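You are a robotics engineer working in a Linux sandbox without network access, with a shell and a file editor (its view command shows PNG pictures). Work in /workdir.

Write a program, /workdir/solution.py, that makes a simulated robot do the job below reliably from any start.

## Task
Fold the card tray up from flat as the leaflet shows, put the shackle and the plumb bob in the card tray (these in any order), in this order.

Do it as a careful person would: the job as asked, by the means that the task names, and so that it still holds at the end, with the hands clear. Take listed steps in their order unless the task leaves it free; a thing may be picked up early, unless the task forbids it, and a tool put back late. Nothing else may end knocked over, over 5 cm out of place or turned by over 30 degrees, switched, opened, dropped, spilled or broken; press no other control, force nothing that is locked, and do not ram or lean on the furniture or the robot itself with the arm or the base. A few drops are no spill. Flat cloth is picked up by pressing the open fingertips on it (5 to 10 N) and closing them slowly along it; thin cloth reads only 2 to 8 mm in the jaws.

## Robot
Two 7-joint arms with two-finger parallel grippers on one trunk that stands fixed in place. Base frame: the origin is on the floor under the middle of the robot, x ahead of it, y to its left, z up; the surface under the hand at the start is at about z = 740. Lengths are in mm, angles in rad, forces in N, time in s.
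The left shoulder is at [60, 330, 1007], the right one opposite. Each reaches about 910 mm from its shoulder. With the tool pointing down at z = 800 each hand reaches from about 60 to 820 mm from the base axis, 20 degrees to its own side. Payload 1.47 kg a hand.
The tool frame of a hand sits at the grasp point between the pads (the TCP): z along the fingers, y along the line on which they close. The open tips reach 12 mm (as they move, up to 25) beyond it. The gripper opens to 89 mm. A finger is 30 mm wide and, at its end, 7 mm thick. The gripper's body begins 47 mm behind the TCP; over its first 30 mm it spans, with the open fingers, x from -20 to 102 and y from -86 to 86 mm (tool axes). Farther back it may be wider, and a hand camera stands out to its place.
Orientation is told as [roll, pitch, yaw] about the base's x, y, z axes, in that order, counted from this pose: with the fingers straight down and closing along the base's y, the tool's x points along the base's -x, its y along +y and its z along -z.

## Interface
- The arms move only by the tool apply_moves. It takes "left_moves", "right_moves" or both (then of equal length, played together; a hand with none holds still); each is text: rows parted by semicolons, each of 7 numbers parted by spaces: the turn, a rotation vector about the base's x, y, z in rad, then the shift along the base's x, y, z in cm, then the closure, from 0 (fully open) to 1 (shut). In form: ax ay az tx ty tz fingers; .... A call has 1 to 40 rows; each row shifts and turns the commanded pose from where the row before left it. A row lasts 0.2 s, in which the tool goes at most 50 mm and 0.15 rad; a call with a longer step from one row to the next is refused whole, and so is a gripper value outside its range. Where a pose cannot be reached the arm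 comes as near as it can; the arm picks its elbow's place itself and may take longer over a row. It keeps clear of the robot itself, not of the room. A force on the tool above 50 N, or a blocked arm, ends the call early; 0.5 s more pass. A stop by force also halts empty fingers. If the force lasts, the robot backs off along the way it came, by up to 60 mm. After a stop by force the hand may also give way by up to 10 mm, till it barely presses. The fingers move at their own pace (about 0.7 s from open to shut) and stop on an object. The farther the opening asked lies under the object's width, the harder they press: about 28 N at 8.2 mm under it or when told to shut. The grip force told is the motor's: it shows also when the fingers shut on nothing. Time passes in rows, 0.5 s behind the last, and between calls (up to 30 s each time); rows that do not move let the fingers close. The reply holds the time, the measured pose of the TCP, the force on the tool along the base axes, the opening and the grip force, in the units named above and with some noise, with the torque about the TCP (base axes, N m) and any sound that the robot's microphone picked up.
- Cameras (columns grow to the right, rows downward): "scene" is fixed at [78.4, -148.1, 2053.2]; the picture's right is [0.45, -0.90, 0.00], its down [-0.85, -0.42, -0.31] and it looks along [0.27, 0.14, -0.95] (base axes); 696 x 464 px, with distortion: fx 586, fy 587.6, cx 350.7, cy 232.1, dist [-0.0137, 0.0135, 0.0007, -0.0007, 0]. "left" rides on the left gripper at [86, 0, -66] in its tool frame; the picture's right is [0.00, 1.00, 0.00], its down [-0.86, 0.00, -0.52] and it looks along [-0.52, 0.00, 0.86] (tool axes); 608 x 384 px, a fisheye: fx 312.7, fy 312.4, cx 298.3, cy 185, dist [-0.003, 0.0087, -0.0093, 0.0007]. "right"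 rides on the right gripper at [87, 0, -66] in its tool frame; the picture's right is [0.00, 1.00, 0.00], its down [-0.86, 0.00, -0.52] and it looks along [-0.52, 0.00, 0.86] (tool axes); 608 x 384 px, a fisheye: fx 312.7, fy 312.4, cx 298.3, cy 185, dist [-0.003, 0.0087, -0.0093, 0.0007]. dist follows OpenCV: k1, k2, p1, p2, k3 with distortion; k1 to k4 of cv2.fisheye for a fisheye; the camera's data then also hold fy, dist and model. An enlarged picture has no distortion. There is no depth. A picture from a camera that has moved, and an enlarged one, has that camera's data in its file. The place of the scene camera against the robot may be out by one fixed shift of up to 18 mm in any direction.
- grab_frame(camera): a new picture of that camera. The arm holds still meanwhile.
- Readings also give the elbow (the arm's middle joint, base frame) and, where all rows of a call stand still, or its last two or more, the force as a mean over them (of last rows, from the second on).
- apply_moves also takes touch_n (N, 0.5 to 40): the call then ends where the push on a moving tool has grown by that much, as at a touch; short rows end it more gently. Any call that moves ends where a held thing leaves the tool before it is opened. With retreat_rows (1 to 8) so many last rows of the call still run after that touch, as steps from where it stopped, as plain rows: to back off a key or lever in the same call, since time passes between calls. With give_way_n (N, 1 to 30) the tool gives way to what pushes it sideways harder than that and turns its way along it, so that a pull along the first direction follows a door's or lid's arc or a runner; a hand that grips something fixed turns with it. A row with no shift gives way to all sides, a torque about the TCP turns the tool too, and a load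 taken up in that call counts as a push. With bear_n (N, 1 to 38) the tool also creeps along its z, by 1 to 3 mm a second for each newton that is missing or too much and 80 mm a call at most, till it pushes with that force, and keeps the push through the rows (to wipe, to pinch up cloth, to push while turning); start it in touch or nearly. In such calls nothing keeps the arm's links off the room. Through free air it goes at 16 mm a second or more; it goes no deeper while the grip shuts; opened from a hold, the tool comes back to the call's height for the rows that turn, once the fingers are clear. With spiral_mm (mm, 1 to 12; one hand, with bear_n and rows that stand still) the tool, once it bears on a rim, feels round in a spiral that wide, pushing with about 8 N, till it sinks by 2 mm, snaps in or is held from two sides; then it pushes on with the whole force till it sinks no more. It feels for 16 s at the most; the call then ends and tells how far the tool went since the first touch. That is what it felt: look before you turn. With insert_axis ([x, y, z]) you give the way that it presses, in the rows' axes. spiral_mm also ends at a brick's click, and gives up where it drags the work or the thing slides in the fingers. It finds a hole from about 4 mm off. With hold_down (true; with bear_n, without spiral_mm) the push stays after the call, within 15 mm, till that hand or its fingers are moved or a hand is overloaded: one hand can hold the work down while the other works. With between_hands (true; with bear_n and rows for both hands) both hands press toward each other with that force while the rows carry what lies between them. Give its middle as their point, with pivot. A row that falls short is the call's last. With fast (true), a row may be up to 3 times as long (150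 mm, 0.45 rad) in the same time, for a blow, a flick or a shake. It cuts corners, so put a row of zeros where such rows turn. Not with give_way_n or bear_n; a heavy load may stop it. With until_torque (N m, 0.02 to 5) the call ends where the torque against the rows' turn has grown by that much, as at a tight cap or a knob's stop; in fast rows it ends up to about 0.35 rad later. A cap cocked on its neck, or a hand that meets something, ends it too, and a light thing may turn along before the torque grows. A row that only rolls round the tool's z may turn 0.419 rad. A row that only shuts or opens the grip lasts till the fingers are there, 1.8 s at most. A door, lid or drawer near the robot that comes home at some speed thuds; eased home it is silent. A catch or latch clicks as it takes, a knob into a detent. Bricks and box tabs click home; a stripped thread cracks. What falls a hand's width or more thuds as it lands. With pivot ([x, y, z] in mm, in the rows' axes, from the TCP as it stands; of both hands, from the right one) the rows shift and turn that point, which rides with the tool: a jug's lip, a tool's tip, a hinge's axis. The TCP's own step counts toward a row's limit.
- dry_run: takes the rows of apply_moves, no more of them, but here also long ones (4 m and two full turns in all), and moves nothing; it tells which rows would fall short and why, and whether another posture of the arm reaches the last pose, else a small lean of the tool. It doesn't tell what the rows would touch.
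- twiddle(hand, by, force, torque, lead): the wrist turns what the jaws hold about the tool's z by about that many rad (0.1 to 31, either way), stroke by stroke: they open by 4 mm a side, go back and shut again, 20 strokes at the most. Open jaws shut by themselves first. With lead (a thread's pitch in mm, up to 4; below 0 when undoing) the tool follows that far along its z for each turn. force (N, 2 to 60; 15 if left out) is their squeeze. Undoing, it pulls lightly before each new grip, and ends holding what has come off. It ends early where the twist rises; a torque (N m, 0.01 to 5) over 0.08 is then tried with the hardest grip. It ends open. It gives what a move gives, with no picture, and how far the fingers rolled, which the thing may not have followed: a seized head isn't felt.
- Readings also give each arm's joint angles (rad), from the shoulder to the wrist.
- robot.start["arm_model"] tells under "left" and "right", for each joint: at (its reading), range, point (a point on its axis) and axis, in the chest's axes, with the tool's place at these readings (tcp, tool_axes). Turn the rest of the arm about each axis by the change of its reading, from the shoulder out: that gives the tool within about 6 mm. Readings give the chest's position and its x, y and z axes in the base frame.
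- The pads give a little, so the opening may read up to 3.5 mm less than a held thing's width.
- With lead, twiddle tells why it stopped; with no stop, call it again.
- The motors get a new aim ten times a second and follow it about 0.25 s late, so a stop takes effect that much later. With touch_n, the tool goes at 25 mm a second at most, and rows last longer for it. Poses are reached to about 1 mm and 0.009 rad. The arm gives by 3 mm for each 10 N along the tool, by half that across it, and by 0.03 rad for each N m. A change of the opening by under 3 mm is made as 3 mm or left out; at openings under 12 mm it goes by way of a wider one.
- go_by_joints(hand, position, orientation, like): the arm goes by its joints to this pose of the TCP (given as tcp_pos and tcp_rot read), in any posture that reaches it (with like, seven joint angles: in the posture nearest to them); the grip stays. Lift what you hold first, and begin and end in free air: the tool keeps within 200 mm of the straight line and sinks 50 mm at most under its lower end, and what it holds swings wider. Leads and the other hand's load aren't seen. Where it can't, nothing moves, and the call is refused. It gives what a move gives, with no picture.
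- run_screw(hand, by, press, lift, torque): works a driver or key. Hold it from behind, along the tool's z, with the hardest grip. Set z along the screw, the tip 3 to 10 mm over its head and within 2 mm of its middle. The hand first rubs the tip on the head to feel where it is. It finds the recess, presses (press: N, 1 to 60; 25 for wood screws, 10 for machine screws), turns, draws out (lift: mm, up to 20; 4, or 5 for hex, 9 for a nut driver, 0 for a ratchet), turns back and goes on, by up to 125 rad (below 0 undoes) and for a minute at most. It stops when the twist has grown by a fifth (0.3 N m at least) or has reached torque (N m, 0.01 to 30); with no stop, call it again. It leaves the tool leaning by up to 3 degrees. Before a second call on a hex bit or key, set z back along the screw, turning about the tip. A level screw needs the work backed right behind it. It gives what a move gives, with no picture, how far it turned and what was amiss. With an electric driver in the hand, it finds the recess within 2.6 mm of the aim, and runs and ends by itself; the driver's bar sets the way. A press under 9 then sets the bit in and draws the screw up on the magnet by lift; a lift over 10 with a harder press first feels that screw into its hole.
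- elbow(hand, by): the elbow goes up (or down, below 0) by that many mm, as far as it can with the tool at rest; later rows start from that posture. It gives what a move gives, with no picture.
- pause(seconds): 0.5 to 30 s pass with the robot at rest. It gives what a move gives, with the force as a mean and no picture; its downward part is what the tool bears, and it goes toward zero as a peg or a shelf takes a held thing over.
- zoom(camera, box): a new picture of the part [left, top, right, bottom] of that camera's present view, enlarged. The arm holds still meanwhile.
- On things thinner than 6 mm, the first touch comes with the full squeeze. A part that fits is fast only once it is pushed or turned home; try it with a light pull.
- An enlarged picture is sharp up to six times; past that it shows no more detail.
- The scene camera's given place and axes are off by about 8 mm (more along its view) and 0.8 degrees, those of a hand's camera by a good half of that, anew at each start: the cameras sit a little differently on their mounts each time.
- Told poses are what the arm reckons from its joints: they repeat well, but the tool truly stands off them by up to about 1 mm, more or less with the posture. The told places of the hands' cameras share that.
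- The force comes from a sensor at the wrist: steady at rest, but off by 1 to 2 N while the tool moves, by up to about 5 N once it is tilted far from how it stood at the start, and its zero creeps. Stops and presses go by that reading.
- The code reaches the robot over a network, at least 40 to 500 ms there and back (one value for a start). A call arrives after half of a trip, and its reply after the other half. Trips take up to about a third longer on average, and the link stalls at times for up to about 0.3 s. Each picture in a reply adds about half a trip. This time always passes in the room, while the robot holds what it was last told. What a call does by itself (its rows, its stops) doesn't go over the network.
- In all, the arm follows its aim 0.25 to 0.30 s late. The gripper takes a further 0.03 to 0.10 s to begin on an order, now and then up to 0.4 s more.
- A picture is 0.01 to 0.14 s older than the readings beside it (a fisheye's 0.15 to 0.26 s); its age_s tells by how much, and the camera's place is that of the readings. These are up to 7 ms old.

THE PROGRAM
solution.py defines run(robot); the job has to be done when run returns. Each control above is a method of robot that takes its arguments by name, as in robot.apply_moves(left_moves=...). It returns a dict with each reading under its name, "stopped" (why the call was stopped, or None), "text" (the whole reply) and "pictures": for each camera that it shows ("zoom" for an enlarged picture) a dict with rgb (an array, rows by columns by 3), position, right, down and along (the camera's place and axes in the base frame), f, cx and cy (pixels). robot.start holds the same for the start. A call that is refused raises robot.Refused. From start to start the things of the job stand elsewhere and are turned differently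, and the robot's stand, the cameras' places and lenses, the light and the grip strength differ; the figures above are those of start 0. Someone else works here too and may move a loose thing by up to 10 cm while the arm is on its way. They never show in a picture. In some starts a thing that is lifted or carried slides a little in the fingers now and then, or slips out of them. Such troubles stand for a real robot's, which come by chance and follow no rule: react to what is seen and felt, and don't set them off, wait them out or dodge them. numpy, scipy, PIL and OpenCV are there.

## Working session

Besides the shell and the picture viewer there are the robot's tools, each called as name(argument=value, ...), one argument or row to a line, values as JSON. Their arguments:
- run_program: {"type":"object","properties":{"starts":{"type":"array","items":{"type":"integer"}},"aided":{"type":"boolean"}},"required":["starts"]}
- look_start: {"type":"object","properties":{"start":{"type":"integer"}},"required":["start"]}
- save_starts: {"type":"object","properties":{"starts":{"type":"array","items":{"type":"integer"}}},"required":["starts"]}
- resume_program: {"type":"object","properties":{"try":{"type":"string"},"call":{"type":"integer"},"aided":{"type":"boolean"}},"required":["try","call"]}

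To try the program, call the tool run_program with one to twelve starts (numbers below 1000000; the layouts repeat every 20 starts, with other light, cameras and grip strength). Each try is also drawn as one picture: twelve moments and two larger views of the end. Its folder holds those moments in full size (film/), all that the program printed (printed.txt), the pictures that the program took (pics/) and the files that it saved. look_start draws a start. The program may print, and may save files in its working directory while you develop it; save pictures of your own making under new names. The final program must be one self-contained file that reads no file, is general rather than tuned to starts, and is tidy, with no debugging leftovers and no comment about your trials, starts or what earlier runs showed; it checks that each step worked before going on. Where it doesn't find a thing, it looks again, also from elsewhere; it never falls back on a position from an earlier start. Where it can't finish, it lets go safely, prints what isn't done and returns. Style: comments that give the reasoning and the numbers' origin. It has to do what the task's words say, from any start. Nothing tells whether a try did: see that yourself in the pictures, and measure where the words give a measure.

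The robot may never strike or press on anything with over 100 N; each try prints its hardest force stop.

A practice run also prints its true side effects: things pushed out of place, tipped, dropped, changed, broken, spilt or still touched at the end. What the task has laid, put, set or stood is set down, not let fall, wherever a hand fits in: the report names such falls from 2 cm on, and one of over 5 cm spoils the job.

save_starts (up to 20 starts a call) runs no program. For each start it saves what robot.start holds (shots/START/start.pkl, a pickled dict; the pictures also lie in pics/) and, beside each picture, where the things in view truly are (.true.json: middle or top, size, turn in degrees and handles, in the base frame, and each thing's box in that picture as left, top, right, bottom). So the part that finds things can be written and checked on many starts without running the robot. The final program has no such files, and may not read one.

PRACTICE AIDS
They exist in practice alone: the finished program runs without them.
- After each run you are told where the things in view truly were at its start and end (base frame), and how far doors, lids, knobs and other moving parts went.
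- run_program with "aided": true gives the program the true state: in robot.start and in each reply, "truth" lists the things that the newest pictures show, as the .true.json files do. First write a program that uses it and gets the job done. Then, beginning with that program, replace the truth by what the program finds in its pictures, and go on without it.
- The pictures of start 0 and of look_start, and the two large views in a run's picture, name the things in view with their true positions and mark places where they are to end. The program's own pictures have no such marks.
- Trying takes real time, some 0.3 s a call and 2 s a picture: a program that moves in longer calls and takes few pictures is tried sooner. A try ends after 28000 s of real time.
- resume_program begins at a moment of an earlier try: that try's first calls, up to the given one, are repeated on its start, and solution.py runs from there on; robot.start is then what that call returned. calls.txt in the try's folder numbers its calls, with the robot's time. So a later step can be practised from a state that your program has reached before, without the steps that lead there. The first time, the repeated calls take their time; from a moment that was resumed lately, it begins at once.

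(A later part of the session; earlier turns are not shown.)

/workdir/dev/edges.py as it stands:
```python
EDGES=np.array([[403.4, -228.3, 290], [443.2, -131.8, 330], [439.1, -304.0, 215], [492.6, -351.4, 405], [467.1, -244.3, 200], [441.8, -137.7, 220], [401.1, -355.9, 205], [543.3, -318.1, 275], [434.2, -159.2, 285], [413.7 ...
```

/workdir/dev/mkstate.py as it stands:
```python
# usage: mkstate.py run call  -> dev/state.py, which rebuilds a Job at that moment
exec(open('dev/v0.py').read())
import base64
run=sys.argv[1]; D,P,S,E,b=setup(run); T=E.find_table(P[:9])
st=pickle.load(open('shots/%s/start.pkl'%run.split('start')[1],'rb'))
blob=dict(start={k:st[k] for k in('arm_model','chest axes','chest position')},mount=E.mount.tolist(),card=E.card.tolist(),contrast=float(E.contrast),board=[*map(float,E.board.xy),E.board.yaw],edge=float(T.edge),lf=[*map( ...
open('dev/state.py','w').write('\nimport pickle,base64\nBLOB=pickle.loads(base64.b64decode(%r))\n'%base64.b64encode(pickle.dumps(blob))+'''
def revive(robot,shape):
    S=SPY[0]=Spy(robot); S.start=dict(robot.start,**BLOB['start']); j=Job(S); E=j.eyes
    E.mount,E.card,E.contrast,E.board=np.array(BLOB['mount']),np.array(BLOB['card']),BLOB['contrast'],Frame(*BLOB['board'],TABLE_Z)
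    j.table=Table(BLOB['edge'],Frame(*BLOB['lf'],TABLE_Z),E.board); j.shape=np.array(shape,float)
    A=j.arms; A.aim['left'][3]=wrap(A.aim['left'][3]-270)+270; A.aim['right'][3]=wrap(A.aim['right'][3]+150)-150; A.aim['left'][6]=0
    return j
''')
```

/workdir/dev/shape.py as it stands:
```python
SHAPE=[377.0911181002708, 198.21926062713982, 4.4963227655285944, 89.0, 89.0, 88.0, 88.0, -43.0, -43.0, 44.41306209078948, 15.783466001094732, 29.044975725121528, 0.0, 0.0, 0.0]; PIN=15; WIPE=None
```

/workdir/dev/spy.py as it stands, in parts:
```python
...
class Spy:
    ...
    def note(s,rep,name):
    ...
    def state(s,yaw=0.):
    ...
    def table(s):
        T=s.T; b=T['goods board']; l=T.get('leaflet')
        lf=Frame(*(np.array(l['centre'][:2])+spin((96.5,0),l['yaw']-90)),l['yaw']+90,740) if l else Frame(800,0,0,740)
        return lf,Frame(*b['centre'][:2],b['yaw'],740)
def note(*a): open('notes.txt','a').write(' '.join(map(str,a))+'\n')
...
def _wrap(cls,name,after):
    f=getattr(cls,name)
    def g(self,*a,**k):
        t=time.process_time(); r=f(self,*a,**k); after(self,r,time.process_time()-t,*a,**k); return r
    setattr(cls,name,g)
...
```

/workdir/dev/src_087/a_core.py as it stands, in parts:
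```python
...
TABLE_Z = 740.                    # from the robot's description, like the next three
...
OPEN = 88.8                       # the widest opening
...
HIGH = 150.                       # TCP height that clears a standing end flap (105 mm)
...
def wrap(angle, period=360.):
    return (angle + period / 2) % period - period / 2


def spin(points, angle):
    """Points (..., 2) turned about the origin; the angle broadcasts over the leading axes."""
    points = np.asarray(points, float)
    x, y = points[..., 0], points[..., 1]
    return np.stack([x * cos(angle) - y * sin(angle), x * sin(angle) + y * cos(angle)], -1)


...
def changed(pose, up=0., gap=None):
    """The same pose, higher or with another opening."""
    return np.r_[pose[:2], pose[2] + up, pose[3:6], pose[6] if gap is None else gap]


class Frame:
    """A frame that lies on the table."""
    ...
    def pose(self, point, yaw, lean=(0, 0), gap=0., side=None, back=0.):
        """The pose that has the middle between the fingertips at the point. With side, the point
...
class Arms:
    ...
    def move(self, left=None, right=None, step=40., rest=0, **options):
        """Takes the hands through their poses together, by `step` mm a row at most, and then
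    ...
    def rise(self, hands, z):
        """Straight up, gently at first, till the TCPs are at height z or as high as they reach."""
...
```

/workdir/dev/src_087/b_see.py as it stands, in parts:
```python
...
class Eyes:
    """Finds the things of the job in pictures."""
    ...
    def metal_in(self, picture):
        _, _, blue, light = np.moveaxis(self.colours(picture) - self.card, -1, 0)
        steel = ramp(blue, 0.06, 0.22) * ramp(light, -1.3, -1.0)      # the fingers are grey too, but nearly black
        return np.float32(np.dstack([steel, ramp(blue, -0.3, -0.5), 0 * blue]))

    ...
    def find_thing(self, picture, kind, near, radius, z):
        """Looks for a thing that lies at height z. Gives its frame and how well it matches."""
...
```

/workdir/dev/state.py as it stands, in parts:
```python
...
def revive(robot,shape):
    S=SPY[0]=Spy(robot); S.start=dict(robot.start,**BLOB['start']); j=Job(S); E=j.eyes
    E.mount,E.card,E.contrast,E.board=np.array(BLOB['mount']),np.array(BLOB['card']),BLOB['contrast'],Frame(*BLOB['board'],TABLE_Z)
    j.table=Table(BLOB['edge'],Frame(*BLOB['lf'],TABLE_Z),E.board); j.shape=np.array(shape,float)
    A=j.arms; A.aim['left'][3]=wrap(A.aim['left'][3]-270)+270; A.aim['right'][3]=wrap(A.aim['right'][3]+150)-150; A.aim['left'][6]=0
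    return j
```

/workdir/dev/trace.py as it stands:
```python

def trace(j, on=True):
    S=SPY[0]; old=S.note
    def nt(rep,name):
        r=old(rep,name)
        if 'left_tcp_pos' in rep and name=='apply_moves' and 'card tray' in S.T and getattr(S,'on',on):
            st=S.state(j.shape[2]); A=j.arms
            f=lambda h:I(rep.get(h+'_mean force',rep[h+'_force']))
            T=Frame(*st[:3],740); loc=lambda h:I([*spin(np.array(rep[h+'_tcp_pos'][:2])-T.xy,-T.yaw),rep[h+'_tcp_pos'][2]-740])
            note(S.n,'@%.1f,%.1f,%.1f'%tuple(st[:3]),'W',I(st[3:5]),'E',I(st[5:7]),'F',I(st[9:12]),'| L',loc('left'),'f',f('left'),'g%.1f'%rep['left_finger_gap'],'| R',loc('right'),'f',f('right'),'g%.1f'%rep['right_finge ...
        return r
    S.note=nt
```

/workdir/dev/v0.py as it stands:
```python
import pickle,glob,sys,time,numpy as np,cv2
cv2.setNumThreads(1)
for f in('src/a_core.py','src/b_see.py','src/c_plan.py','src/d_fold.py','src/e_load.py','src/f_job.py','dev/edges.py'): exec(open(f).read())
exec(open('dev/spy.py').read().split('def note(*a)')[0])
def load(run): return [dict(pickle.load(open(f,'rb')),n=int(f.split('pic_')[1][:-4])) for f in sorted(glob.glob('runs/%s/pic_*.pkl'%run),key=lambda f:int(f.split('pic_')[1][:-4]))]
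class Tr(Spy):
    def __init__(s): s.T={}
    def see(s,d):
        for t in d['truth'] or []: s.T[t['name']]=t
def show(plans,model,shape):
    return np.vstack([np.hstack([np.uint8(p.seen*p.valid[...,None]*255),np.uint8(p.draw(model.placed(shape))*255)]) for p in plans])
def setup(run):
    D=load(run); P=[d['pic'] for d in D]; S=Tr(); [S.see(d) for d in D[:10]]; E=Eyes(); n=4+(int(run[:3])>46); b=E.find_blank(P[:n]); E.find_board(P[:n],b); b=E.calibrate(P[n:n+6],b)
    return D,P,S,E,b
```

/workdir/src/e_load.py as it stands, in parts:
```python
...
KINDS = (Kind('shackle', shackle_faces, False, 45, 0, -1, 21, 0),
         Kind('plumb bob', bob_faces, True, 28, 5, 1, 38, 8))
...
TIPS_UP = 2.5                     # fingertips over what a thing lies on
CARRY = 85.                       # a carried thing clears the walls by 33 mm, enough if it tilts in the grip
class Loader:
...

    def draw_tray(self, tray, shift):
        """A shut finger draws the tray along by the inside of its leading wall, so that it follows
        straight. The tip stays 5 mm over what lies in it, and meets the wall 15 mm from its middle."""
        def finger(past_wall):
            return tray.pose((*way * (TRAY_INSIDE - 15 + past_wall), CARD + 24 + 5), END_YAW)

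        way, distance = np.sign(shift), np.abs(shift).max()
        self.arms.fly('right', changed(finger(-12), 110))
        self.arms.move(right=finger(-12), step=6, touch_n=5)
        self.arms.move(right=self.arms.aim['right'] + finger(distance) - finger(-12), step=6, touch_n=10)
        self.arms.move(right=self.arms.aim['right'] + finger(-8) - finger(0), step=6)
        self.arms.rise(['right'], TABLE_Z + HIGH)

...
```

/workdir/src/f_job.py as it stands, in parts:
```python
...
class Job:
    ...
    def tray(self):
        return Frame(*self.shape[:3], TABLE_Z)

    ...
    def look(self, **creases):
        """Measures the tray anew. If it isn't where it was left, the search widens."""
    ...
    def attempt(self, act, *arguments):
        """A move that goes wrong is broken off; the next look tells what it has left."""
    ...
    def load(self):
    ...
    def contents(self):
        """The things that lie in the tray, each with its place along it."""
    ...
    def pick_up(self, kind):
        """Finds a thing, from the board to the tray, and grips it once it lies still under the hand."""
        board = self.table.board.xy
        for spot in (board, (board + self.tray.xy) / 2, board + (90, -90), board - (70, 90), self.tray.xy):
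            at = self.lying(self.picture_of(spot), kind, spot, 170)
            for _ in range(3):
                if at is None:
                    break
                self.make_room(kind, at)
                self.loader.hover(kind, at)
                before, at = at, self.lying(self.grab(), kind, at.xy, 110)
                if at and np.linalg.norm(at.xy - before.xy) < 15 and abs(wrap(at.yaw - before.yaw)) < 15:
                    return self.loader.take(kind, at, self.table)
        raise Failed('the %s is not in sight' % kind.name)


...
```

```bash
cd /workdir && python3 dev/mkstate2.py 092_start260 && cp dev/state.py dev/state260.py; cat > dev/r8.py <<'E'
def run(robot):
    j=revive(robot,[437,162,-2,89,89,88,88,88,88,89,91,88,89,91,88]); j.look(); inside=j.contents(); note(inside.values())
    trace(j)
    for _ in range(3):
        j.attempt(j.put_in,KINDS[1],-np.sign(sum(inside.values()))); j.look(); inside=j.contents(); note([k.name for k in inside])
        if len(inside)==2: break
E
./mkd dev/state.py dev/trace.py dev/r8.py
```

```text
[-2.972709466265333, -4.603981517632095, -4.7317830616405505, 0.346229141037605, -0.12676642625433834, 0.08690265621220372] 290.0 [677.5867061878823, 157.27351567222405, 5.0] [430.5261525398768, -200.14341403353637, -52.74175519201653]
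```

resume_program(
  try="092_start260",
  call=440,
  aided=true,
)

```text
start 260: the program ran to its end; ended at 1026 s after 47 calls; force stops 1, the hardest at 50 N; side effects: none; picture: runs/094_start260/film.png
truly, at the start (base frame, mm): card tray middle [467.0, 109.0, 741.0], turned 45.0 degrees; shackle middle [475.0, -165.0, 759.0], turned -52.0 degrees; card tray inside top [464.0, 112.0, 743.0], turned 45.0 degrees; plumb bob middle [388.0, -231.0, 761.0], turned 28.0 degrees; goods board middle [432.0, -198.0, 744.0], turned -52.0 degrees; card tray back wall middle [410.0, 166.0, 741.0], turned to -0.0 degrees (shut 90.0, open 0.0); card tray right back ear middle [489.0, 242.0, 741.0], turned to -0.0 degrees (shut 90.0, open 0.0); card tray left inner wall middle [349.0, -9.0, 741.0], turned to -0.0 degrees (shut 90.0, open 0.0); card tray right outer wall middle [547.0, 189.0, 741.0], turned to 0.0 degrees (shut 90.0, open 0.0); card tray left back ear middle [334.0, 88.0, 741.0], turned to 0.0 degrees (shut 90.0, open 0.0); card tray front wall middle [524.0, 52.0, 741.0], turned to -0.0 degrees (shut 90.0, open 0.0); card tray left outer wall middle [388.0, 30.0, 741.0], turned to 0.0 degrees (shut 90.0, open 0.0); card tray left front ear middle [446.0, -24.0, 741.0], turned to -0.0 degrees (shut 90.0, open 0.0); card tray right wall top middle [566.0, 208.0, 741.0], turned to -0.0 degrees (shut 90.0, open 0.0); card tray left wall top middle [368.0, 10.0, 741.0], turned to -0.0 degrees (shut 90.0, open 0.0); card tray right front ear middle [601.0, 130.0, 741.0], turned to -0.0 degrees (shut 90.0, open 0.0)
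truly, at the end (base frame, mm): card tray middle [440.0, 211.0, 741.0], turned -93.0 degrees; shackle middle [440.0, 181.0, 752.0], turned -90.0 degrees; card tray inside top [444.0, 210.0, 743.0], turned -93.0 degrees; plumb bob middle [444.0, 249.0, 755.0], turned -3.0 degrees; card tray right wall top middle [436.0, 125.0, 789.0], turned to 91.5 degrees (shut 90.0, open 0.0); card tray right back ear middle [468.0, 124.0, 764.0], turned to 89.5 degrees (shut 90.0, open 0.0); card tray right outer wall middle [436.0, 122.0, 766.0], turned to 89.4 degrees (shut 90.0, open 0.0); card tray right inner wall middle [436.0, 129.0, 766.0], turned to 87.6 degrees (shut 90.0, open 0.0); card tray right front ear middle [404.0, 127.0, 764.0], turned to 89.5 degrees (shut 90.0, open 0.0); card tray back wall middle [497.0, 208.0, 766.0], turned to 89.4 degrees (shut 90.0, open 0.0); card tray front wall middle [384.0, 213.0, 766.0], turned to 89.4 degrees (shut 90.0, open 0.0); card tray left wall top middle [444.0, 296.0, 789.0], turned to 90.8 degrees (shut 90.0, open 0.0); card tray left inner wall middle [444.0, 292.0, 766.0], turned to 88.3 degrees (shut 90.0, open 0.0); card tray left back ear middle [477.0, 294.0, 764.0], turned to 89.5 degrees (shut 90.0, open 0.0); card tray left outer wall middle [445.0, 299.0, 766.0], turned to 89.4 degrees (shut 90.0, open 0.0); card tray left front ear middle [412.0, 297.0, 764.0], turned to 89.5 degrees (shut 90.0, open 0.0)
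truly, parts that move: card tray back wall turns from 90 (shut) to 0 (open) degrees: -0 at the start, -0 to 160.2 on the way, 89.4 at the end; card tray right back ear turns from 90 (shut) to 0 (open) degrees: -0 at the start, -77.5 to 154.9 on the way, 89.5 at the end; card tray left inner wall turns from 90 (shut) to 0 (open) degrees: -0 at the start, -0 to 109.9 on the way, 88.3 at the end; card tray right outer wall turns from 90 (shut) to 0 (open) degrees: 0 at the start, -0.1 to 91.4 on the way, 89.4 at the end; card tray left back ear turns from 90 (shut) to 0 (open) degrees: 0 at the start, -77.5 to 158.1 on the way, 89.5 at the end; card tray front wall turns from 90 (shut) to 0 (open) degrees: -0 at the start, -0.2 to 160 on the way, 89.4 at the end; card tray left outer wall turns from 90 (shut) to 0 (open) degrees: 0 at the start, -0.1 to 91.3 on the way, 89.4 at the end; card tray left front ear turns from 90 (shut) to 0 (open) degrees: -0 at the start, -76.3 to 157.4 on the way, 89.5 at the end
```

```bash
cd /workdir && d=$(ls -d runs/* | tail -1); cat $d/notes.txt | sed 's/W 89.*| R/| R/' | cut -c1-130; cat $d/printed.txt
```

```text
6 look @438,165,-2 W89,89 E88,88 F89,91,88 | err [ 0.3  0.1 -0.3] W89,89 E90,90 F89,92,88 
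   6 shackle r70 z743 440,140,0 q0.84 | err 2,-1/0 z752
   6 plumb bob r70 z743 417,144,81 q0.00 | err 30,83/76 z752
dict_values([np.float64(-24.580752421030937)])
   9 plumb bob r170 z749 250,-164,167 q0.00 | err -163,-209/162 z752
   9 plumb bob r20 z740 244,-163,167 q0.00 | err -169,-207/162 z752
   12 plumb bob r170 z749 397,57,4 q0.84 | err 3,-2/-1 z752
   12 plumb bob r20 z740 396,59,4 q0.86 | err 2,0/-1 z752
13 @438.0,165.0,-2.1 | R -47,-185,229 f -0,1,-0 g0.0  
16 @438.0,165.0,-2.1 | R 1,51,57 f -1,1,0 g0.0  
17 @440.0,210.0,-3.0 | R -1,68,57 f -1,1,-0 g0.0  
18 @440.0,211.0,-3.0 | R -0,59,57 f -0,1,0 g0.0  
19 @440.0,211.0,-3.0 | R -1,60,150 f -1,1,0 g0.0  
20 @440.0,211.0,-3.0 | R -1,60,151 f -1,1,0 g88.6  
26 look @440,211,-3 W89,89 E88,88 F89,91,88 | err [0.4 0.1 0.2] W89,89 E90,90 F89,92,88 
29 @440.0,211.0,-3.0 | R -36,-154,103 f -0,1,-0 g88.6  
   30 plumb bob r110 z749 398,59,5 q0.72 | err 4,-0/-0 z752
   30 plumb bob r20 z740 394,58,4 q0.79 | err -0,-0/-1 z752
31 @440.0,211.0,-3.0 | R -38,-155,87 f -1,1,0 g50.4  
32 @440.0,211.0,-3.0 | R -37,-155,27 f -1,1,0 g50.4  
33 @440.0,211.0,-3.0 | R -38,-155,27 f -1,1,0 g27.7  
34 @440.0,211.0,-3.0 | R -38,-155,112 f -1,1,-2 g27.7  
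35 @440.0,211.0,-3.0 | R 5,34,112 f -1,1,-2 g27.7  
   m1 441,210,-4 q0.61 1s
   36 plumb bob r20 z825 445,247,357 q0.50 | err -1,0/-0 z837
37 @440.0,211.0,-3.0 | R 8,34,112 f -1,1,-2 g27.7  
38 @440.0,211.0,-3.0 | R 8,35,31 f -1,1,-2 g27.7 stopped in row 22 (right hand):  
   lower 0.3 gap 27.7
39 @440.0,211.0,-3.0 | R 8,34,31 f -1,1,-0 g38.2  
40 @440.0,211.0,-3.0 | R 8,35,150 f -1,1,1 g38.2  
41 @440.0,211.0,-3.0 | R 8,35,150 f -1,1,0 g88.6  
47 look @440,211,-3 W89,89 E88,88 F89,91,88 | err [ 0.5 -0.1  0.3] W89,89 E90,90 F89,92,88 
   47 shackle r70 z743 442,186,-0 q0.85 | err 2,-0/-0 z752
   47 plumb bob r70 z743 452,249,357 q0.87 | err 3,0/-0 z755
['shackle', 'plumb bob']
```

```bash
cd /workdir && cat > dev/r9.py <<'E'
def where(j):
    S=SPY[0]; st=S.state(j.shape[2]); o=[]
    for k in KINDS:
        t=S.T[k.name]; o.append('%s %s z%.0f yaw%.0f'%(k.name,I(spin(np.array(t['centre'][:2])-st[:2],-st[2])),t['centre'][2]-740,wrap(t['yaw']-st[2])))
    return '; '.join(o)
def run(robot):
    j=revive(robot,[437,162,-2,89,89,88,88,88,88,89,91,88,89,91,88]); j.look(); A=j.arms
    for k,x,y,yaw in DROPS:
        kind=KINDS[k]; j.pick_up(kind); now=A.aim['right']
        p=changed(j.tray.pose((x,y,CARRY+TIPS_UP),yaw,gap=kind.width),gap=now[6])
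        A.move(right=[np.r_[p[:3],now[3:]],p],step=30,rest=2); A.carrying=False; A.move(right=changed(p,gap=OPEN),rest=4); A.rise(['right'],TABLE_Z+HIGH)
    j.look(); note('> dropped',where(j))
    _wrap(Job,'contents',lambda j,r,t: note('> in',[k.name for k in r],where(j)))
    _wrap(Loader,'draw_tray',lambda l,r,t,tr,s: note('> drew',s))
    try: j.load()
    except Failed as e: print('FAILED',e)
E
cat > rs <<'E'
#!/bin/bash
d=$(ls -d /workdir/runs/* | tail -1); grep '^>' $d/notes.txt | cut -c1-150; cut -c1-100 $d/printed.txt
E
chmod +x rs; echo "DROPS=[(1,0,-92,-180),(0,70,-115,-135)]" > dev/shape.py; ./mkd dev/state.py dev/shape.py dev/r9.py
```

```text
(no output)
```

resume_program(
  try="092_start260",
  call=395,
  aided=true,
)

```text
start 260: the program ran to its end; ended at 1060 s after 105 calls; force stops 1, the hardest at 50 N; side effects: none; picture: runs/095_start260/film.png
truly, at the start (base frame, mm): card tray middle [467.0, 109.0, 741.0], turned 45.0 degrees; shackle middle [475.0, -165.0, 759.0], turned -52.0 degrees; card tray inside top [464.0, 112.0, 743.0], turned 45.0 degrees; plumb bob middle [388.0, -231.0, 761.0], turned 28.0 degrees; goods board middle [432.0, -198.0, 744.0], turned -52.0 degrees; card tray back wall middle [410.0, 166.0, 741.0], turned to -0.0 degrees (shut 90.0, open 0.0); card tray right back ear middle [489.0, 242.0, 741.0], turned to -0.0 degrees (shut 90.0, open 0.0); card tray left inner wall middle [349.0, -9.0, 741.0], turned to -0.0 degrees (shut 90.0, open 0.0); card tray right outer wall middle [547.0, 189.0, 741.0], turned to 0.0 degrees (shut 90.0, open 0.0); card tray left back ear middle [334.0, 88.0, 741.0], turned to 0.0 degrees (shut 90.0, open 0.0); card tray front wall middle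 [524.0, 52.0, 741.0], turned to -0.0 degrees (shut 90.0, open 0.0); card tray left outer wall middle [388.0, 30.0, 741.0], turned to 0.0 degrees (shut 90.0, open 0.0); card tray left front ear middle [446.0, -24.0, 741.0], turned to -0.0 degrees (shut 90.0, open 0.0); card tray right wall top middle [566.0, 208.0, 741.0], turned to -0.0 degrees (shut 90.0, open 0.0); card tray left wall top middle [368.0, 10.0, 741.0], turned to -0.0 degrees (shut 90.0, open 0.0); card tray right front ear middle [601.0, 130.0, 741.0], turned to -0.0 degrees (shut 90.0, open 0.0)
truly, at the end (base frame, mm): card tray middle [433.0, 207.0, 741.0], turned -86.0 degrees; shackle middle [433.0, 192.0, 750.0], turned 94.0 degrees; card tray inside top [437.0, 207.0, 743.0], turned -86.0 degrees; plumb bob middle [430.0, 245.0, 755.0], turned 4.0 degrees; card tray right wall top middle [439.0, 122.0, 789.0], turned to 91.5 degrees (shut 90.0, open 0.0); card tray right back ear middle [471.0, 124.0, 764.0], turned to 89.5 degrees (shut 90.0, open 0.0); card tray right outer wall middle [439.0, 119.0, 766.0], turned to 89.4 degrees (shut 90.0, open 0.0); card tray right inner wall middle [439.0, 126.0, 766.0], turned to 87.7 degrees (shut 90.0, open 0.0); card tray right front ear middle [407.0, 120.0, 764.0], turned to 89.5 degrees (shut 90.0, open 0.0); card tray back wall middle [489.0, 211.0, 766.0], turned to 89.4 degrees (shut 90.0, open 0.0); card tray front wall middle [376.0, 203.0, 766.0], turned to 89.4 degrees (shut 90.0, open 0.0); card tray left wall top middle [427.0, 292.0, 789.0], turned to 90.8 degrees (shut 90.0, open 0.0); card tray left inner wall middle [427.0, 288.0, 766.0], turned to 88.3 degrees (shut 90.0, open 0.0); card tray left back ear middle [459.0, 294.0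, 764.0], turned to 89.5 degrees (shut 90.0, open 0.0); card tray left outer wall middle [427.0, 295.0, 766.0], turned to 89.4 degrees (shut 90.0, open 0.0); card tray left front ear middle [395.0, 290.0, 764.0], turned to 89.5 degrees (shut 90.0, open 0.0)
truly, parts that move: card tray back wall turns from 90 (shut) to 0 (open) degrees: -0 at the start, -0 to 160.2 on the way, 89.4 at the end; card tray right back ear turns from 90 (shut) to 0 (open) degrees: -0 at the start, -77.5 to 154.9 on the way, 89.5 at the end; card tray left inner wall turns from 90 (shut) to 0 (open) degrees: -0 at the start, -0 to 109.9 on the way, 88.3 at the end; card tray right outer wall turns from 90 (shut) to 0 (open) degrees: 0 at the start, -0.1 to 91.4 on the way, 89.4 at the end; card tray left back ear turns from 90 (shut) to 0 (open) degrees: 0 at the start, -77.5 to 158.1 on the way, 89.5 at the end; card tray front wall turns from 90 (shut) to 0 (open) degrees: -0 at the start, -0.2 to 160 on the way, 89.4 at the end; card tray left outer wall turns from 90 (shut) to 0 (open) degrees: 0 at the start, -0.1 to 91.3 on the way, 89.4 at the end; card tray left front ear turns from 90 (shut) to 0 (open) degrees: -0 at the start, -76.3 to 157.4 on the way, 89.5 at the end
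```

```bash
cd /workdir && ./rs; echo "DROPS=[(1,20,-112,-90),(0,-20,-85,-180)]" > dev/shape.py; ./mkd dev/state.py dev/shape.py dev/r9.py
```

```text
> dropped shackle 16,-123 z7 yaw137; plumb bob -9,-223 z12 yaw-44
> drew [ 0. 40.]
> in ['shackle'] shackle -1,-15 z10 yaw90; plumb bob -10,-259 z12 yaw-44
> in ['shackle', 'plumb bob'] shackle -1,-15 z10 yaw90; plumb bob -0,38 z15 yaw0
```

resume_program(
  try="092_start260",
  call=395,
  aided=true,
)

```text
start 260: the program ran to its end; ended at 1042 s after 100 calls; force stops 0; side effects: none; picture: runs/096_start260/film.png
truly, at the start (base frame, mm): card tray middle [467.0, 109.0, 741.0], turned 45.0 degrees; shackle middle [475.0, -165.0, 759.0], turned -52.0 degrees; card tray inside top [464.0, 112.0, 743.0], turned 45.0 degrees; plumb bob middle [388.0, -231.0, 761.0], turned 28.0 degrees; goods board middle [432.0, -198.0, 744.0], turned -52.0 degrees; card tray back wall middle [410.0, 166.0, 741.0], turned to -0.0 degrees (shut 90.0, open 0.0); card tray right back ear middle [489.0, 242.0, 741.0], turned to -0.0 degrees (shut 90.0, open 0.0); card tray left inner wall middle [349.0, -9.0, 741.0], turned to -0.0 degrees (shut 90.0, open 0.0); card tray right outer wall middle [547.0, 189.0, 741.0], turned to 0.0 degrees (shut 90.0, open 0.0); card tray left back ear middle [334.0, 88.0, 741.0], turned to 0.0 degrees (shut 90.0, open 0.0); card tray front wall middle [524.0, 52.0, 741.0], turned to -0.0 degrees (shut 90.0, open 0.0); card tray left outer wall middle [388.0, 30.0, 741.0], turned to 0.0 degrees (shut 90.0, open 0.0); card tray left front ear middle [446.0, -24.0, 741.0], turned to -0.0 degrees (shut 90.0, open 0.0); card tray right wall top middle [566.0, 208.0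, 741.0], turned to -0.0 degrees (shut 90.0, open 0.0); card tray left wall top middle [368.0, 10.0, 741.0], turned to -0.0 degrees (shut 90.0, open 0.0); card tray right front ear middle [601.0, 130.0, 741.0], turned to -0.0 degrees (shut 90.0, open 0.0)
truly, at the end (base frame, mm): card tray middle [432.0, 200.0, 741.0], turned -82.0 degrees; shackle middle [435.0, 218.0, 750.0], turned -81.0 degrees; card tray inside top [436.0, 201.0, 743.0], turned -82.0 degrees; plumb bob middle [438.0, 164.0, 755.0], turned 9.0 degrees; card tray right wall top middle [444.0, 116.0, 789.0], turned to 91.5 degrees (shut 90.0, open 0.0); card tray right outer wall middle [445.0, 113.0, 766.0], turned to 89.4 degrees (shut 90.0, open 0.0); card tray right inner wall middle [444.0, 120.0, 766.0], turned to 87.7 degrees (shut 90.0, open 0.0); card tray back wall middle [488.0, 209.0, 766.0], turned to 89.4 degrees (shut 90.0, open 0.0); card tray front wall middle [376.0, 192.0, 766.0], turned to 89.4 degrees (shut 90.0, open 0.0); card tray left wall top middle [420.0, 285.0, 789.0], turned to 90.8 degrees (shut 90.0, open 0.0); card tray left inner wall middle [420.0, 281.0, 766.0], turned to 88.3 degrees (shut 90.0, open 0.0); card tray left outer wall middle [419.0, 288.0, 766.0], turned to 89.4 degrees (shut 90.0, open 0.0); leaflet middle [762.0, 265.0, 873.0], turned -85.0 degrees; goods board middle [432.0, -198.0, 744.0], turned -52.0 degrees
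truly, parts that move: card tray back wall turns from 90 (shut) to 0 (open) degrees: -0 at the start, -0 to 89.4 on the way, 89.4 at the end; card tray right back ear turns from 90 (shut) to 0 (open) degrees: -0 at the start, -0 to 89.5 on the way, 89.5 at the end; card tray left inner wall turns from 90 (shut) to 0 (open) degrees: -0 at the start, -0 to 88.3 on the way, 88.3 at the end; card tray right outer wall turns from 90 (shut) to 0 (open) degrees: 0 at the start, 0 to 89.4 on the way, 89.4 at the end; card tray left back ear turns from 90 (shut) to 0 (open) degrees: 0 at the start, 0 to 89.5 on the way, 89.5 at the end; card tray front wall turns from 90 (shut) to 0 (open) degrees: -0 at the start, -0 to 89.4 on the way, 89.4 at the end; card tray left outer wall turns from 90 (shut) to 0 (open) degrees: 0 at the start, 0 to 89.4 on the way, 89.4 at the end; card tray left front ear turns from 90 (shut) to 0 (open) degrees: -0 at the start, -0 to 89.5 on the way, 89.5 at the end
```

```bash
cd /workdir && ./rs
```

```text
> dropped shackle -96,-163 z7 yaw-79; plumb bob -2,-151 z12 yaw96
> in ['shackle'] shackle 6,17 z10 yaw-89; plumb bob -2,-151 z12 yaw96
> in ['shackle', 'plumb bob'] shackle 6,17 z10 yaw-89; plumb bob 1,-36 z15 yaw1
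```

```bash
cd /workdir; echo "DROPS=[(1,-78,-40,-90),(0,92,-30,-90)]" > dev/shape.py; ./mkd dev/state.py dev/shape.py dev/r9.py
```

```text
(no output)
```

resume_program(
  try="092_start260",
  call=395,
  aided=true,
)

```text
start 260: the program ran to its end; ended at 1244 s after 224 calls; force stops 0; side effects: tr bob on the floor; tr bob was dropped, not set down; tr shackle was dropped, not set down; shackle was let fall 8 cm into its place; picture: runs/097_start260/film.png
truly, at the start (base frame, mm): card tray middle [467.0, 109.0, 741.0], turned 45.0 degrees; shackle middle [475.0, -165.0, 759.0], turned -52.0 degrees; card tray inside top [464.0, 112.0, 743.0], turned 45.0 degrees; plumb bob middle [388.0, -231.0, 761.0], turned 28.0 degrees; goods board middle [432.0, -198.0, 744.0], turned -52.0 degrees; card tray back wall middle [410.0, 166.0, 741.0], turned to -0.0 degrees (shut 90.0, open 0.0); card tray right back ear middle [489.0, 242.0, 741.0], turned to -0.0 degrees (shut 90.0, open 0.0); card tray left inner wall middle [349.0, -9.0, 741.0], turned to -0.0 degrees (shut 90.0, open 0.0); card tray right outer wall middle [547.0, 189.0, 741.0], turned to 0.0 degrees (shut 90.0, open 0.0); card tray left back ear middle [334.0, 88.0, 741.0], turned to 0.0 degrees (shut 90.0, open 0.0); card tray front wall middle [524.0, 52.0, 741.0], turned to -0.0 degrees (shut 90.0, open 0.0); card tray left outer wall middle [388.0, 30.0, 741.0], turned to 0.0 degrees (shut 90.0, open 0.0); card tray left front ear middle [446.0, -24.0, 741.0], turned to -0.0 degrees (shut 90.0, open 0.0); card tray right wall top middle [566.0, 208.0, 741.0], turned to -0.0 degrees (shut 90.0, open 0.0); card tray left wall top middle [368.0, 10.0, 741.0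], turned to -0.0 degrees (shut 90.0, open 0.0); card tray right front ear middle [601.0, 130.0, 741.0], turned to -0.0 degrees (shut 90.0, open 0.0)
truly, at the end (base frame, mm): card tray middle [437.0, 153.0, 741.0], turned -86.0 degrees; shackle middle [566.0, 100.0, 747.0], turned -115.0 degrees; card tray inside top [441.0, 153.0, 743.0], turned -86.0 degrees; plumb bob middle [395.0, -124.0, 12.0], turned 108.0 degrees; card tray right wall top middle [443.0, 68.0, 789.0], turned to 91.5 degrees (shut 90.0, open 0.0); card tray right outer wall middle [443.0, 65.0, 766.0], turned to 89.4 degrees (shut 90.0, open 0.0); card tray right inner wall middle [442.0, 72.0, 766.0], turned to 87.6 degrees (shut 90.0, open 0.0); card tray back wall middle [494.0, 157.0, 766.0], turned to 89.4 degrees (shut 90.0, open 0.0); card tray front wall middle [381.0, 150.0, 766.0], turned to 89.4 degrees (shut 90.0, open 0.0); card tray left wall top middle [432.0, 238.0, 789.0], turned to 90.8 degrees (shut 90.0, open 0.0); card tray left inner wall middle [432.0, 234.0, 766.0], turned to 88.3 degrees (shut 90.0, open 0.0); card tray left outer wall middle [432.0, 242.0, 766.0], turned to 89.4 degrees (shut 90.0, open 0.0); goods board middle [432.0, -198.0, 744.0], turned -52.0 degrees; leaflet middle [762.0, 265.0, 873.0], turned -85.0 degrees
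truly, parts that move: card tray back wall turns from 90 (shut) to 0 (open) degrees: -0 at the start, -0 to 89.4 on the way, 89.4 at the end; card tray right back ear turns from 90 (shut) to 0 (open) degrees: -0 at the start, -0 to -0 on the way, -0 at the end; card tray left inner wall turns from 90 (shut) to 0 (open) degrees: -0 at the start, -0 to 88.3 on the way, 88.3 at the end; card tray right outer wall turns from 90 (shut) to 0 (open) degrees: 0 at the start, 0 to 89.4 on the way, 89.4 at the end; card tray left back ear turns from 90 (shut) to 0 (open) degrees: 0 at the start, 0 to 89.5 on the way, 89.5 at the end; card tray front wall turns from 90 (shut) to 0 (open) degrees: -0 at the start, -0 to 89.4 on the way, 89.4 at the end; card tray left outer wall turns from 90 (shut) to 0 (open) degrees: 0 at the start, 0 to 89.4 on the way, 89.4 at the end; card tray left front ear turns from 90 (shut) to 0 (open) degrees: -0 at the start, -0 to 89.5 on the way, 89.5 at the end
Broken off: the shackle is not in sight
Broken off: the plumb bob is not in sight
Broken off: the shackle is not in sight
Broken off: the plumb bob is not in sight
Broken off: the shackle is not in sight
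Broken off: the plumb bob is not in sight
Broken off: the shackle is not in sight
Broken off: the plumb bob is not in sight
FAILED a thing could not be put in
```

```bash
cd /workdir && ./rs; echo "DROPS=[(0,10,-40,-130)]" > dev/shape.py; ./mkd dev/state.py dev/shape.py dev/r9.py
```

```text
> dropped shackle 125,-61 z7 yaw-119; plumb bob -60,-274 z-728 yaw104
> in [] shackle 125,-61 z7 yaw-119; plumb bob -60,-274 z-728 yaw104
> in [] shackle 125,-61 z7 yaw-119; plumb bob -60,-274 z-728 yaw104
> in [] shackle 125,-61 z7 yaw-119; plumb bob -60,-274 z-728 yaw104
> in [] shackle 125,-61 z7 yaw-119; plumb bob -60,-274 z-728 yaw104
> in [] shackle 125,-61 z7 yaw-119; plumb bob -60,-274 z-728 yaw104
> in [] shackle 125,-61 z7 yaw-119; plumb bob -60,-274 z-728 yaw104
> in [] shackle 125,-61 z7 yaw-119; plumb bob -60,-274 z-728 yaw104
> in [] shackle 125,-61 z7 yaw-119; plumb bob -60,-274 z-728 yaw104
Broken off: the shackle is not in sight
Broken off: the plumb bob is not in sight
Broken off: the shackle is not in sight
Broken off: the plumb bob is not in sight
Broken off: the shackle is not in sight
Broken off: the plumb bob is not in sight
Broken off: the shackle is not in sight
Broken off: the plumb bob is not in sight
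FAILED a thing could not be put in
```

resume_program(
  try="092_start260",
  call=395,
  aided=true,
)

```text
start 260: the program ran to its end; ended at 997 s after 77 calls; force stops 0; side effects: tr shackle was dropped, not set down; shackle was let fall 8 cm into its place; picture: runs/098_start260/film.png
truly, at the start (base frame, mm): card tray middle [467.0, 109.0, 741.0], turned 45.0 degrees; shackle middle [475.0, -165.0, 759.0], turned -52.0 degrees; card tray inside top [464.0, 112.0, 743.0], turned 45.0 degrees; plumb bob middle [388.0, -231.0, 761.0], turned 28.0 degrees; goods board middle [432.0, -198.0, 744.0], turned -52.0 degrees; card tray back wall middle [410.0, 166.0, 741.0], turned to -0.0 degrees (shut 90.0, open 0.0); card tray right back ear middle [489.0, 242.0, 741.0], turned to -0.0 degrees (shut 90.0, open 0.0); card tray left inner wall middle [349.0, -9.0, 741.0], turned to -0.0 degrees (shut 90.0, open 0.0); card tray right outer wall middle [547.0, 189.0, 741.0], turned to 0.0 degrees (shut 90.0, open 0.0); card tray left back ear middle [334.0, 88.0, 741.0], turned to 0.0 degrees (shut 90.0, open 0.0); card tray front wall middle [524.0, 52.0, 741.0], turned to -0.0 degrees (shut 90.0, open 0.0); card tray left outer wall middle [388.0, 30.0, 741.0], turned to 0.0 degrees (shut 90.0, open 0.0); card tray left front ear middle [446.0, -24.0, 741.0], turned to -0.0 degrees (shut 90.0, open 0.0); card tray right wall top middle [566.0, 208.0, 741.0], turned to -0.0 degrees (shut 90.0, open 0.0); card tray left wall top middle [368.0, 10.0, 741.0], turned to -0.0 degrees (shut 90.0, open 0.0); card tray right front ear middle [601.0, 130.0, 741.0], turned to -0.0 degrees (shut 90.0, open 0.0)
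truly, at the end (base frame, mm): card tray middle [432.0, 149.0, 741.0], turned -90.0 degrees; shackle middle [434.0, 124.0, 752.0], turned -88.0 degrees; card tray inside top [436.0, 149.0, 743.0], turned -90.0 degrees; plumb bob middle [432.0, 187.0, 755.0], turned 0.0 degrees; card tray right wall top middle [432.0, 64.0, 789.0], turned to 91.5 degrees (shut 90.0, open 0.0); card tray right outer wall middle [431.0, 60.0, 766.0], turned to 89.4 degrees (shut 90.0, open 0.0); card tray right inner wall middle [432.0, 67.0, 766.0], turned to 87.6 degrees (shut 90.0, open 0.0); card tray back wall middle [488.0, 149.0, 766.0], turned to 89.4 degrees (shut 90.0, open 0.0); card tray front wall middle [375.0, 149.0, 766.0], turned to 89.4 degrees (shut 90.0, open 0.0); card tray left wall top middle [432.0, 234.0, 789.0], turned to 90.8 degrees (shut 90.0, open 0.0); card tray left inner wall middle [432.0, 230.0, 766.0], turned to 88.3 degrees (shut 90.0, open 0.0); card tray left outer wall middle [432.0, 237.0, 766.0], turned to 89.4 degrees (shut 90.0, open 0.0); goods board middle [432.0, -198.0, 744.0], turned -52.0 degrees; leaflet middle [762.0, 265.0, 873.0], turned -85.0 degrees
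truly, parts that move: card tray back wall turns from 90 (shut) to 0 (open) degrees: -0 at the start, -0 to 89.4 on the way, 89.4 at the end; card tray right back ear turns from 90 (shut) to 0 (open) degrees: -0 at the start, -0 to 89.5 on the way, 89.5 at the end; card tray left inner wall turns from 90 (shut) to 0 (open) degrees: -0 at the start, -0 to 88.3 on the way, 88.3 at the end; card tray right outer wall turns from 90 (shut) to 0 (open) degrees: 0 at the start, 0 to 89.4 on the way, 89.4 at the end; card tray left back ear turns from 90 (shut) to 0 (open) degrees: 0 at the start, 0 to 89.5 on the way, 89.5 at the end; card tray front wall turns from 90 (shut) to 0 (open) degrees: -0 at the start, -0 to 89.4 on the way, 89.4 at the end; card tray left outer wall turns from 90 (shut) to 0 (open) degrees: 0 at the start, 0 to 89.4 on the way, 89.4 at the end; card tray left front ear turns from 90 (shut) to 0 (open) degrees: -0 at the start, -0 to 89.5 on the way, 89.5 at the end
```

```bash
cd /workdir && ./rs
```

```text
> dropped shackle 10,-35 z12 yaw-18; plumb bob -43,-380 z21 yaw28
> in ['shackle'] shackle 2,-25 z12 yaw-88; plumb bob -43,-380 z21 yaw28
> in ['shackle', 'plumb bob'] shackle 2,-25 z12 yaw-88; plumb bob -0,38 z15 yaw0
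```

```bash
cd /workdir && d=runs/097_start260; grep -A22 '^> dropped' $d/notes.txt | grep shackle | cut -c1-110 | head -12; ls $d/*.pkl | sed -n '14,22p' | tr '\n' ' '
```

```text
> dropped shackle 125,-61 z7 yaw-119; plumb bob -60,-274 z-728 yaw104
   43 shackle r170 z749 261,-176,354 q0.26 | err -160,-384/19 z747
   43 shackle r20 z740 255,-175,354 q0.25 | err -166,-385/19 z747
   46 shackle r170 z749 251,-75,171 q0.24 | err -211,-296/-164 z747
   46 shackle r20 z740 255,-74,9 q0.18 | err -208,-294/34 z747
   49 shackle r170 z749 355,-321,45 q0.00 | err -13,-476/70 z747
   49 shackle r20 z740 352,-327,37 q0.00 | err -13,-482/62 z747
   52 shackle r170 z749 231,-255,249 q0.20 | err -154,-469/-86 z747
   52 shackle r20 z740 226,-253,249 q0.21 | err -159,-469/-86 z747
   55 shackle r170 z749 262,154,-4 q0.24 | err -298,-85/21 z747
   55 shackle r20 z740 256,152,353 q0.25 | err -303,-89/18 z747
   63 shackle r70 z743 522,108,315 q0.04 | err -43,-16/-20 z747
runs/097_start260/pic_060.pkl runs/097_start260/pic_063.pkl runs/097_start260/pic_066.pkl runs/097_start260/pic_069.pkl runs/097_start260/pic_072.pkl runs/097_start260/pic_075.pkl runs/097_start260/pic_078.pkl runs/097_start260/pic_083.pkl runs/097_start260/pic_086.pkl 
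```

```bash
cd /workdir && python3 - <<'E'
import pickle,numpy as np,cv2
exec(open('dev/v0.py').read())
m,c,k,b=pickle.load(open('dev/eyes.pkl','rb')); E=Eyes(); E.mount,E.card,E.contrast,E.board=m,c,k,Frame(*b,740)
p=pickle.load(open('runs/097_start260/pic_055.pkl','rb'))['pic']
from PIL import Image
Image.fromarray(np.hstack([p['rgb'],np.uint8(E.metal_in(p)*255)])).save('/tmp/a.png')
f,q=E.find_thing(p,KINDS[0],(566,100),30,740); print(f.xy,f.yaw,q)
E
```

```text
[529.3  81.5] 218.47378888489163 0.15949959
```

View /tmp/a.png

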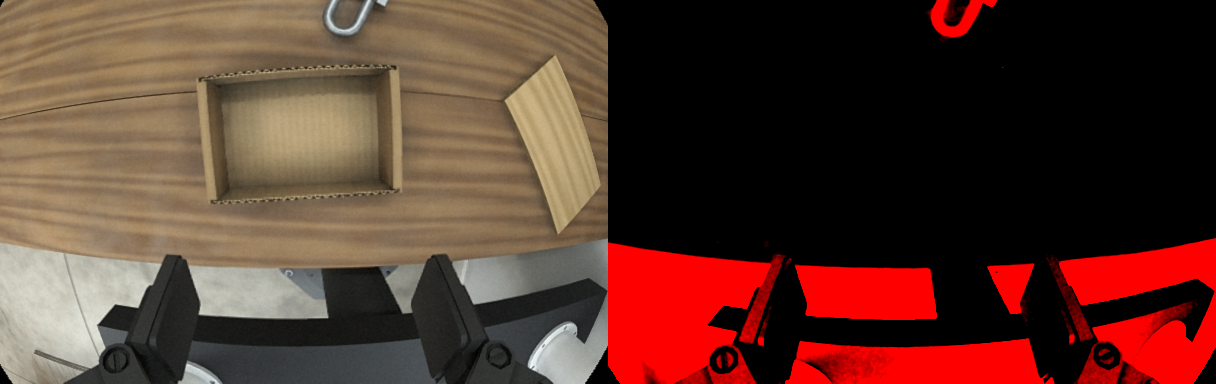

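```bash
cd /workdir && python3 - <<'E'
def sub(f,old,new):
    s=open(f).read(); assert s.count(old)==1,(f,old,s.count(old)); open(f,'w').write(s.replace(old,new))
sub('src/f_job.py',"""        board = self.table.board.xy
        for spot in (board, (board + self.tray.xy) / 2, board + (90, -90), board - (70, 90), self.tray.xy):
""","""        board, tray = self.table.board.xy, self.tray.xy
        between = (board + tray) / 2
        # A picture ends some 120 mm beyond the spot that it is aimed at.
        for spot in (board, between, board + (90, -90), board - (70, 90), tray, between + (120, 0), tray + (120, 0)):
""")
E
echo "DROPS=[(0,92,-30,-90),(1,85,30,-90)]" > dev/shape.py; ./mkd dev/state.py dev/shape.py dev/r9.py
```

```text
(no output)
```

resume_program(
  try="092_start260",
  call=395,
  aided=true,
)

```text
start 260: the program ran to its end; ended at 1035 s after 97 calls; force stops 0; side effects: tr bob was dropped, not set down; plumb bob was let fall 8 cm into its place; picture: runs/099_start260/film.png
truly, at the start (base frame, mm): card tray middle [467.0, 109.0, 741.0], turned 45.0 degrees; shackle middle [475.0, -165.0, 759.0], turned -52.0 degrees; card tray inside top [464.0, 112.0, 743.0], turned 45.0 degrees; plumb bob middle [388.0, -231.0, 761.0], turned 28.0 degrees; goods board middle [432.0, -198.0, 744.0], turned -52.0 degrees; card tray back wall middle [410.0, 166.0, 741.0], turned to -0.0 degrees (shut 90.0, open 0.0); card tray right back ear middle [489.0, 242.0, 741.0], turned to -0.0 degrees (shut 90.0, open 0.0); card tray left inner wall middle [349.0, -9.0, 741.0], turned to -0.0 degrees (shut 90.0, open 0.0); card tray right outer wall middle [547.0, 189.0, 741.0], turned to 0.0 degrees (shut 90.0, open 0.0);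 card tray left back ear middle [334.0, 88.0, 741.0], turned to 0.0 degrees (shut 90.0, open 0.0); card tray front wall middle [524.0, 52.0, 741.0], turned to -0.0 degrees (shut 90.0, open 0.0); card tray left outer wall middle [388.0, 30.0, 741.0], turned to 0.0 degrees (shut 90.0, open 0.0); card tray left front ear middle [446.0, -24.0, 741.0], turned to -0.0 degrees (shut 90.0, open 0.0); card tray right wall top middle [566.0, 208.0, 741.0], turned to -0.0 degrees (shut 90.0, open 0.0); card tray left wall top middle [368.0, 10.0, 741.0], turned to -0.0 degrees (shut 90.0, open 0.0); card tray right front ear middle [601.0, 130.0, 741.0], turned to -0.0 degrees (shut 90.0, open 0.0)
truly, at the end (base frame, mm): card tray middle [437.0, 153.0, 741.0], turned -86.0 degrees; shackle middle [441.0, 171.0, 750.0], turned -85.0 degrees; card tray inside top [441.0, 153.0, 743.0], turned -86.0 degrees; plumb bob middle [583.0, 268.0, 752.0], turned -174.0 degrees; card tray left wall top middle [432.0, 238.0, 789.0], turned to 90.8 degrees (shut 90.0, open 0.0); card tray left front ear middle [400.0, 236.0, 764.0], turned to 89.5 degrees (shut 90.0, open 0.0); card tray left outer wall middle [432.0, 242.0, 766.0], turned to 89.4 degrees (shut 90.0, open 0.0); goods board middle [432.0, -198.0, 744.0], turned -52.0 degrees; card tray left inner wall middle [432.0, 234.0, 766.0], turned to 88.3 degrees (shut 90.0, open 0.0); card tray left back ear middle [464.0, 240.0, 764.0], turned to 89.5 degrees (shut 90.0, open 0.0); card tray right wall top middle [443.0, 68.0, 789.0], turned to 91.5 degrees (shut 90.0, open 0.0); card tray front wall middle [381.0, 150.0, 766.0], turned to 89.4 degrees (shut 90.0, open 0.0); card tray right outer wall middle [443.0, 65.0, 766.0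], turned to 89.4 degrees (shut 90.0, open 0.0); card tray right inner wall middle [442.0, 72.0, 766.0], turned to 87.6 degrees (shut 90.0, open 0.0); card tray back wall middle [494.0, 157.0, 766.0], turned to 89.4 degrees (shut 90.0, open 0.0)
truly, parts that move: card tray back wall turns from 90 (shut) to 0 (open) degrees: -0 at the start, -0 to 89.4 on the way, 89.4 at the end; card tray right back ear turns from 90 (shut) to 0 (open) degrees: -0 at the start, -0 to 89.5 on the way, 89.5 at the end; card tray left inner wall turns from 90 (shut) to 0 (open) degrees: -0 at the start, -0 to 88.3 on the way, 88.3 at the end; card tray right outer wall turns from 90 (shut) to 0 (open) degrees: 0 at the start, 0 to 89.4 on the way, 89.4 at the end; card tray left back ear turns from 90 (shut) to 0 (open) degrees: 0 at the start, 0 to 89.5 on the way, 89.5 at the end; card tray front wall turns from 90 (shut) to 0 (open) degrees: -0 at the start, -0 to 89.4 on the way, 89.4 at the end; card tray left outer wall turns from 90 (shut) to 0 (open) degrees: 0 at the start, 0 to 89.4 on the way, 89.4 at the end; card tray left front ear turns from 90 (shut) to 0 (open) degrees: -0 at the start, -0 to 89.5 on the way, 89.5 at the end
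Broken off: stopped (right hand): the arm was blocked; the commanded pose is now the measured one
FAILED stopped (right hand): the arm was blocked; the commanded pose is now the measured one
```

```bash
cd /workdir && ./rs
```

```text
> dropped shackle 121,-44 z7 yaw-122; plumb bob 153,105 z12 yaw-178
> in ['shackle'] shackle 5,18 z10 yaw-89; plumb bob 153,105 z12 yaw-178
Broken off: stopped (right hand): the arm was blocked; the commanded pose is now the measured one
FAILED stopped (right hand): the arm was blocked; the commanded pose is now the measured one
```

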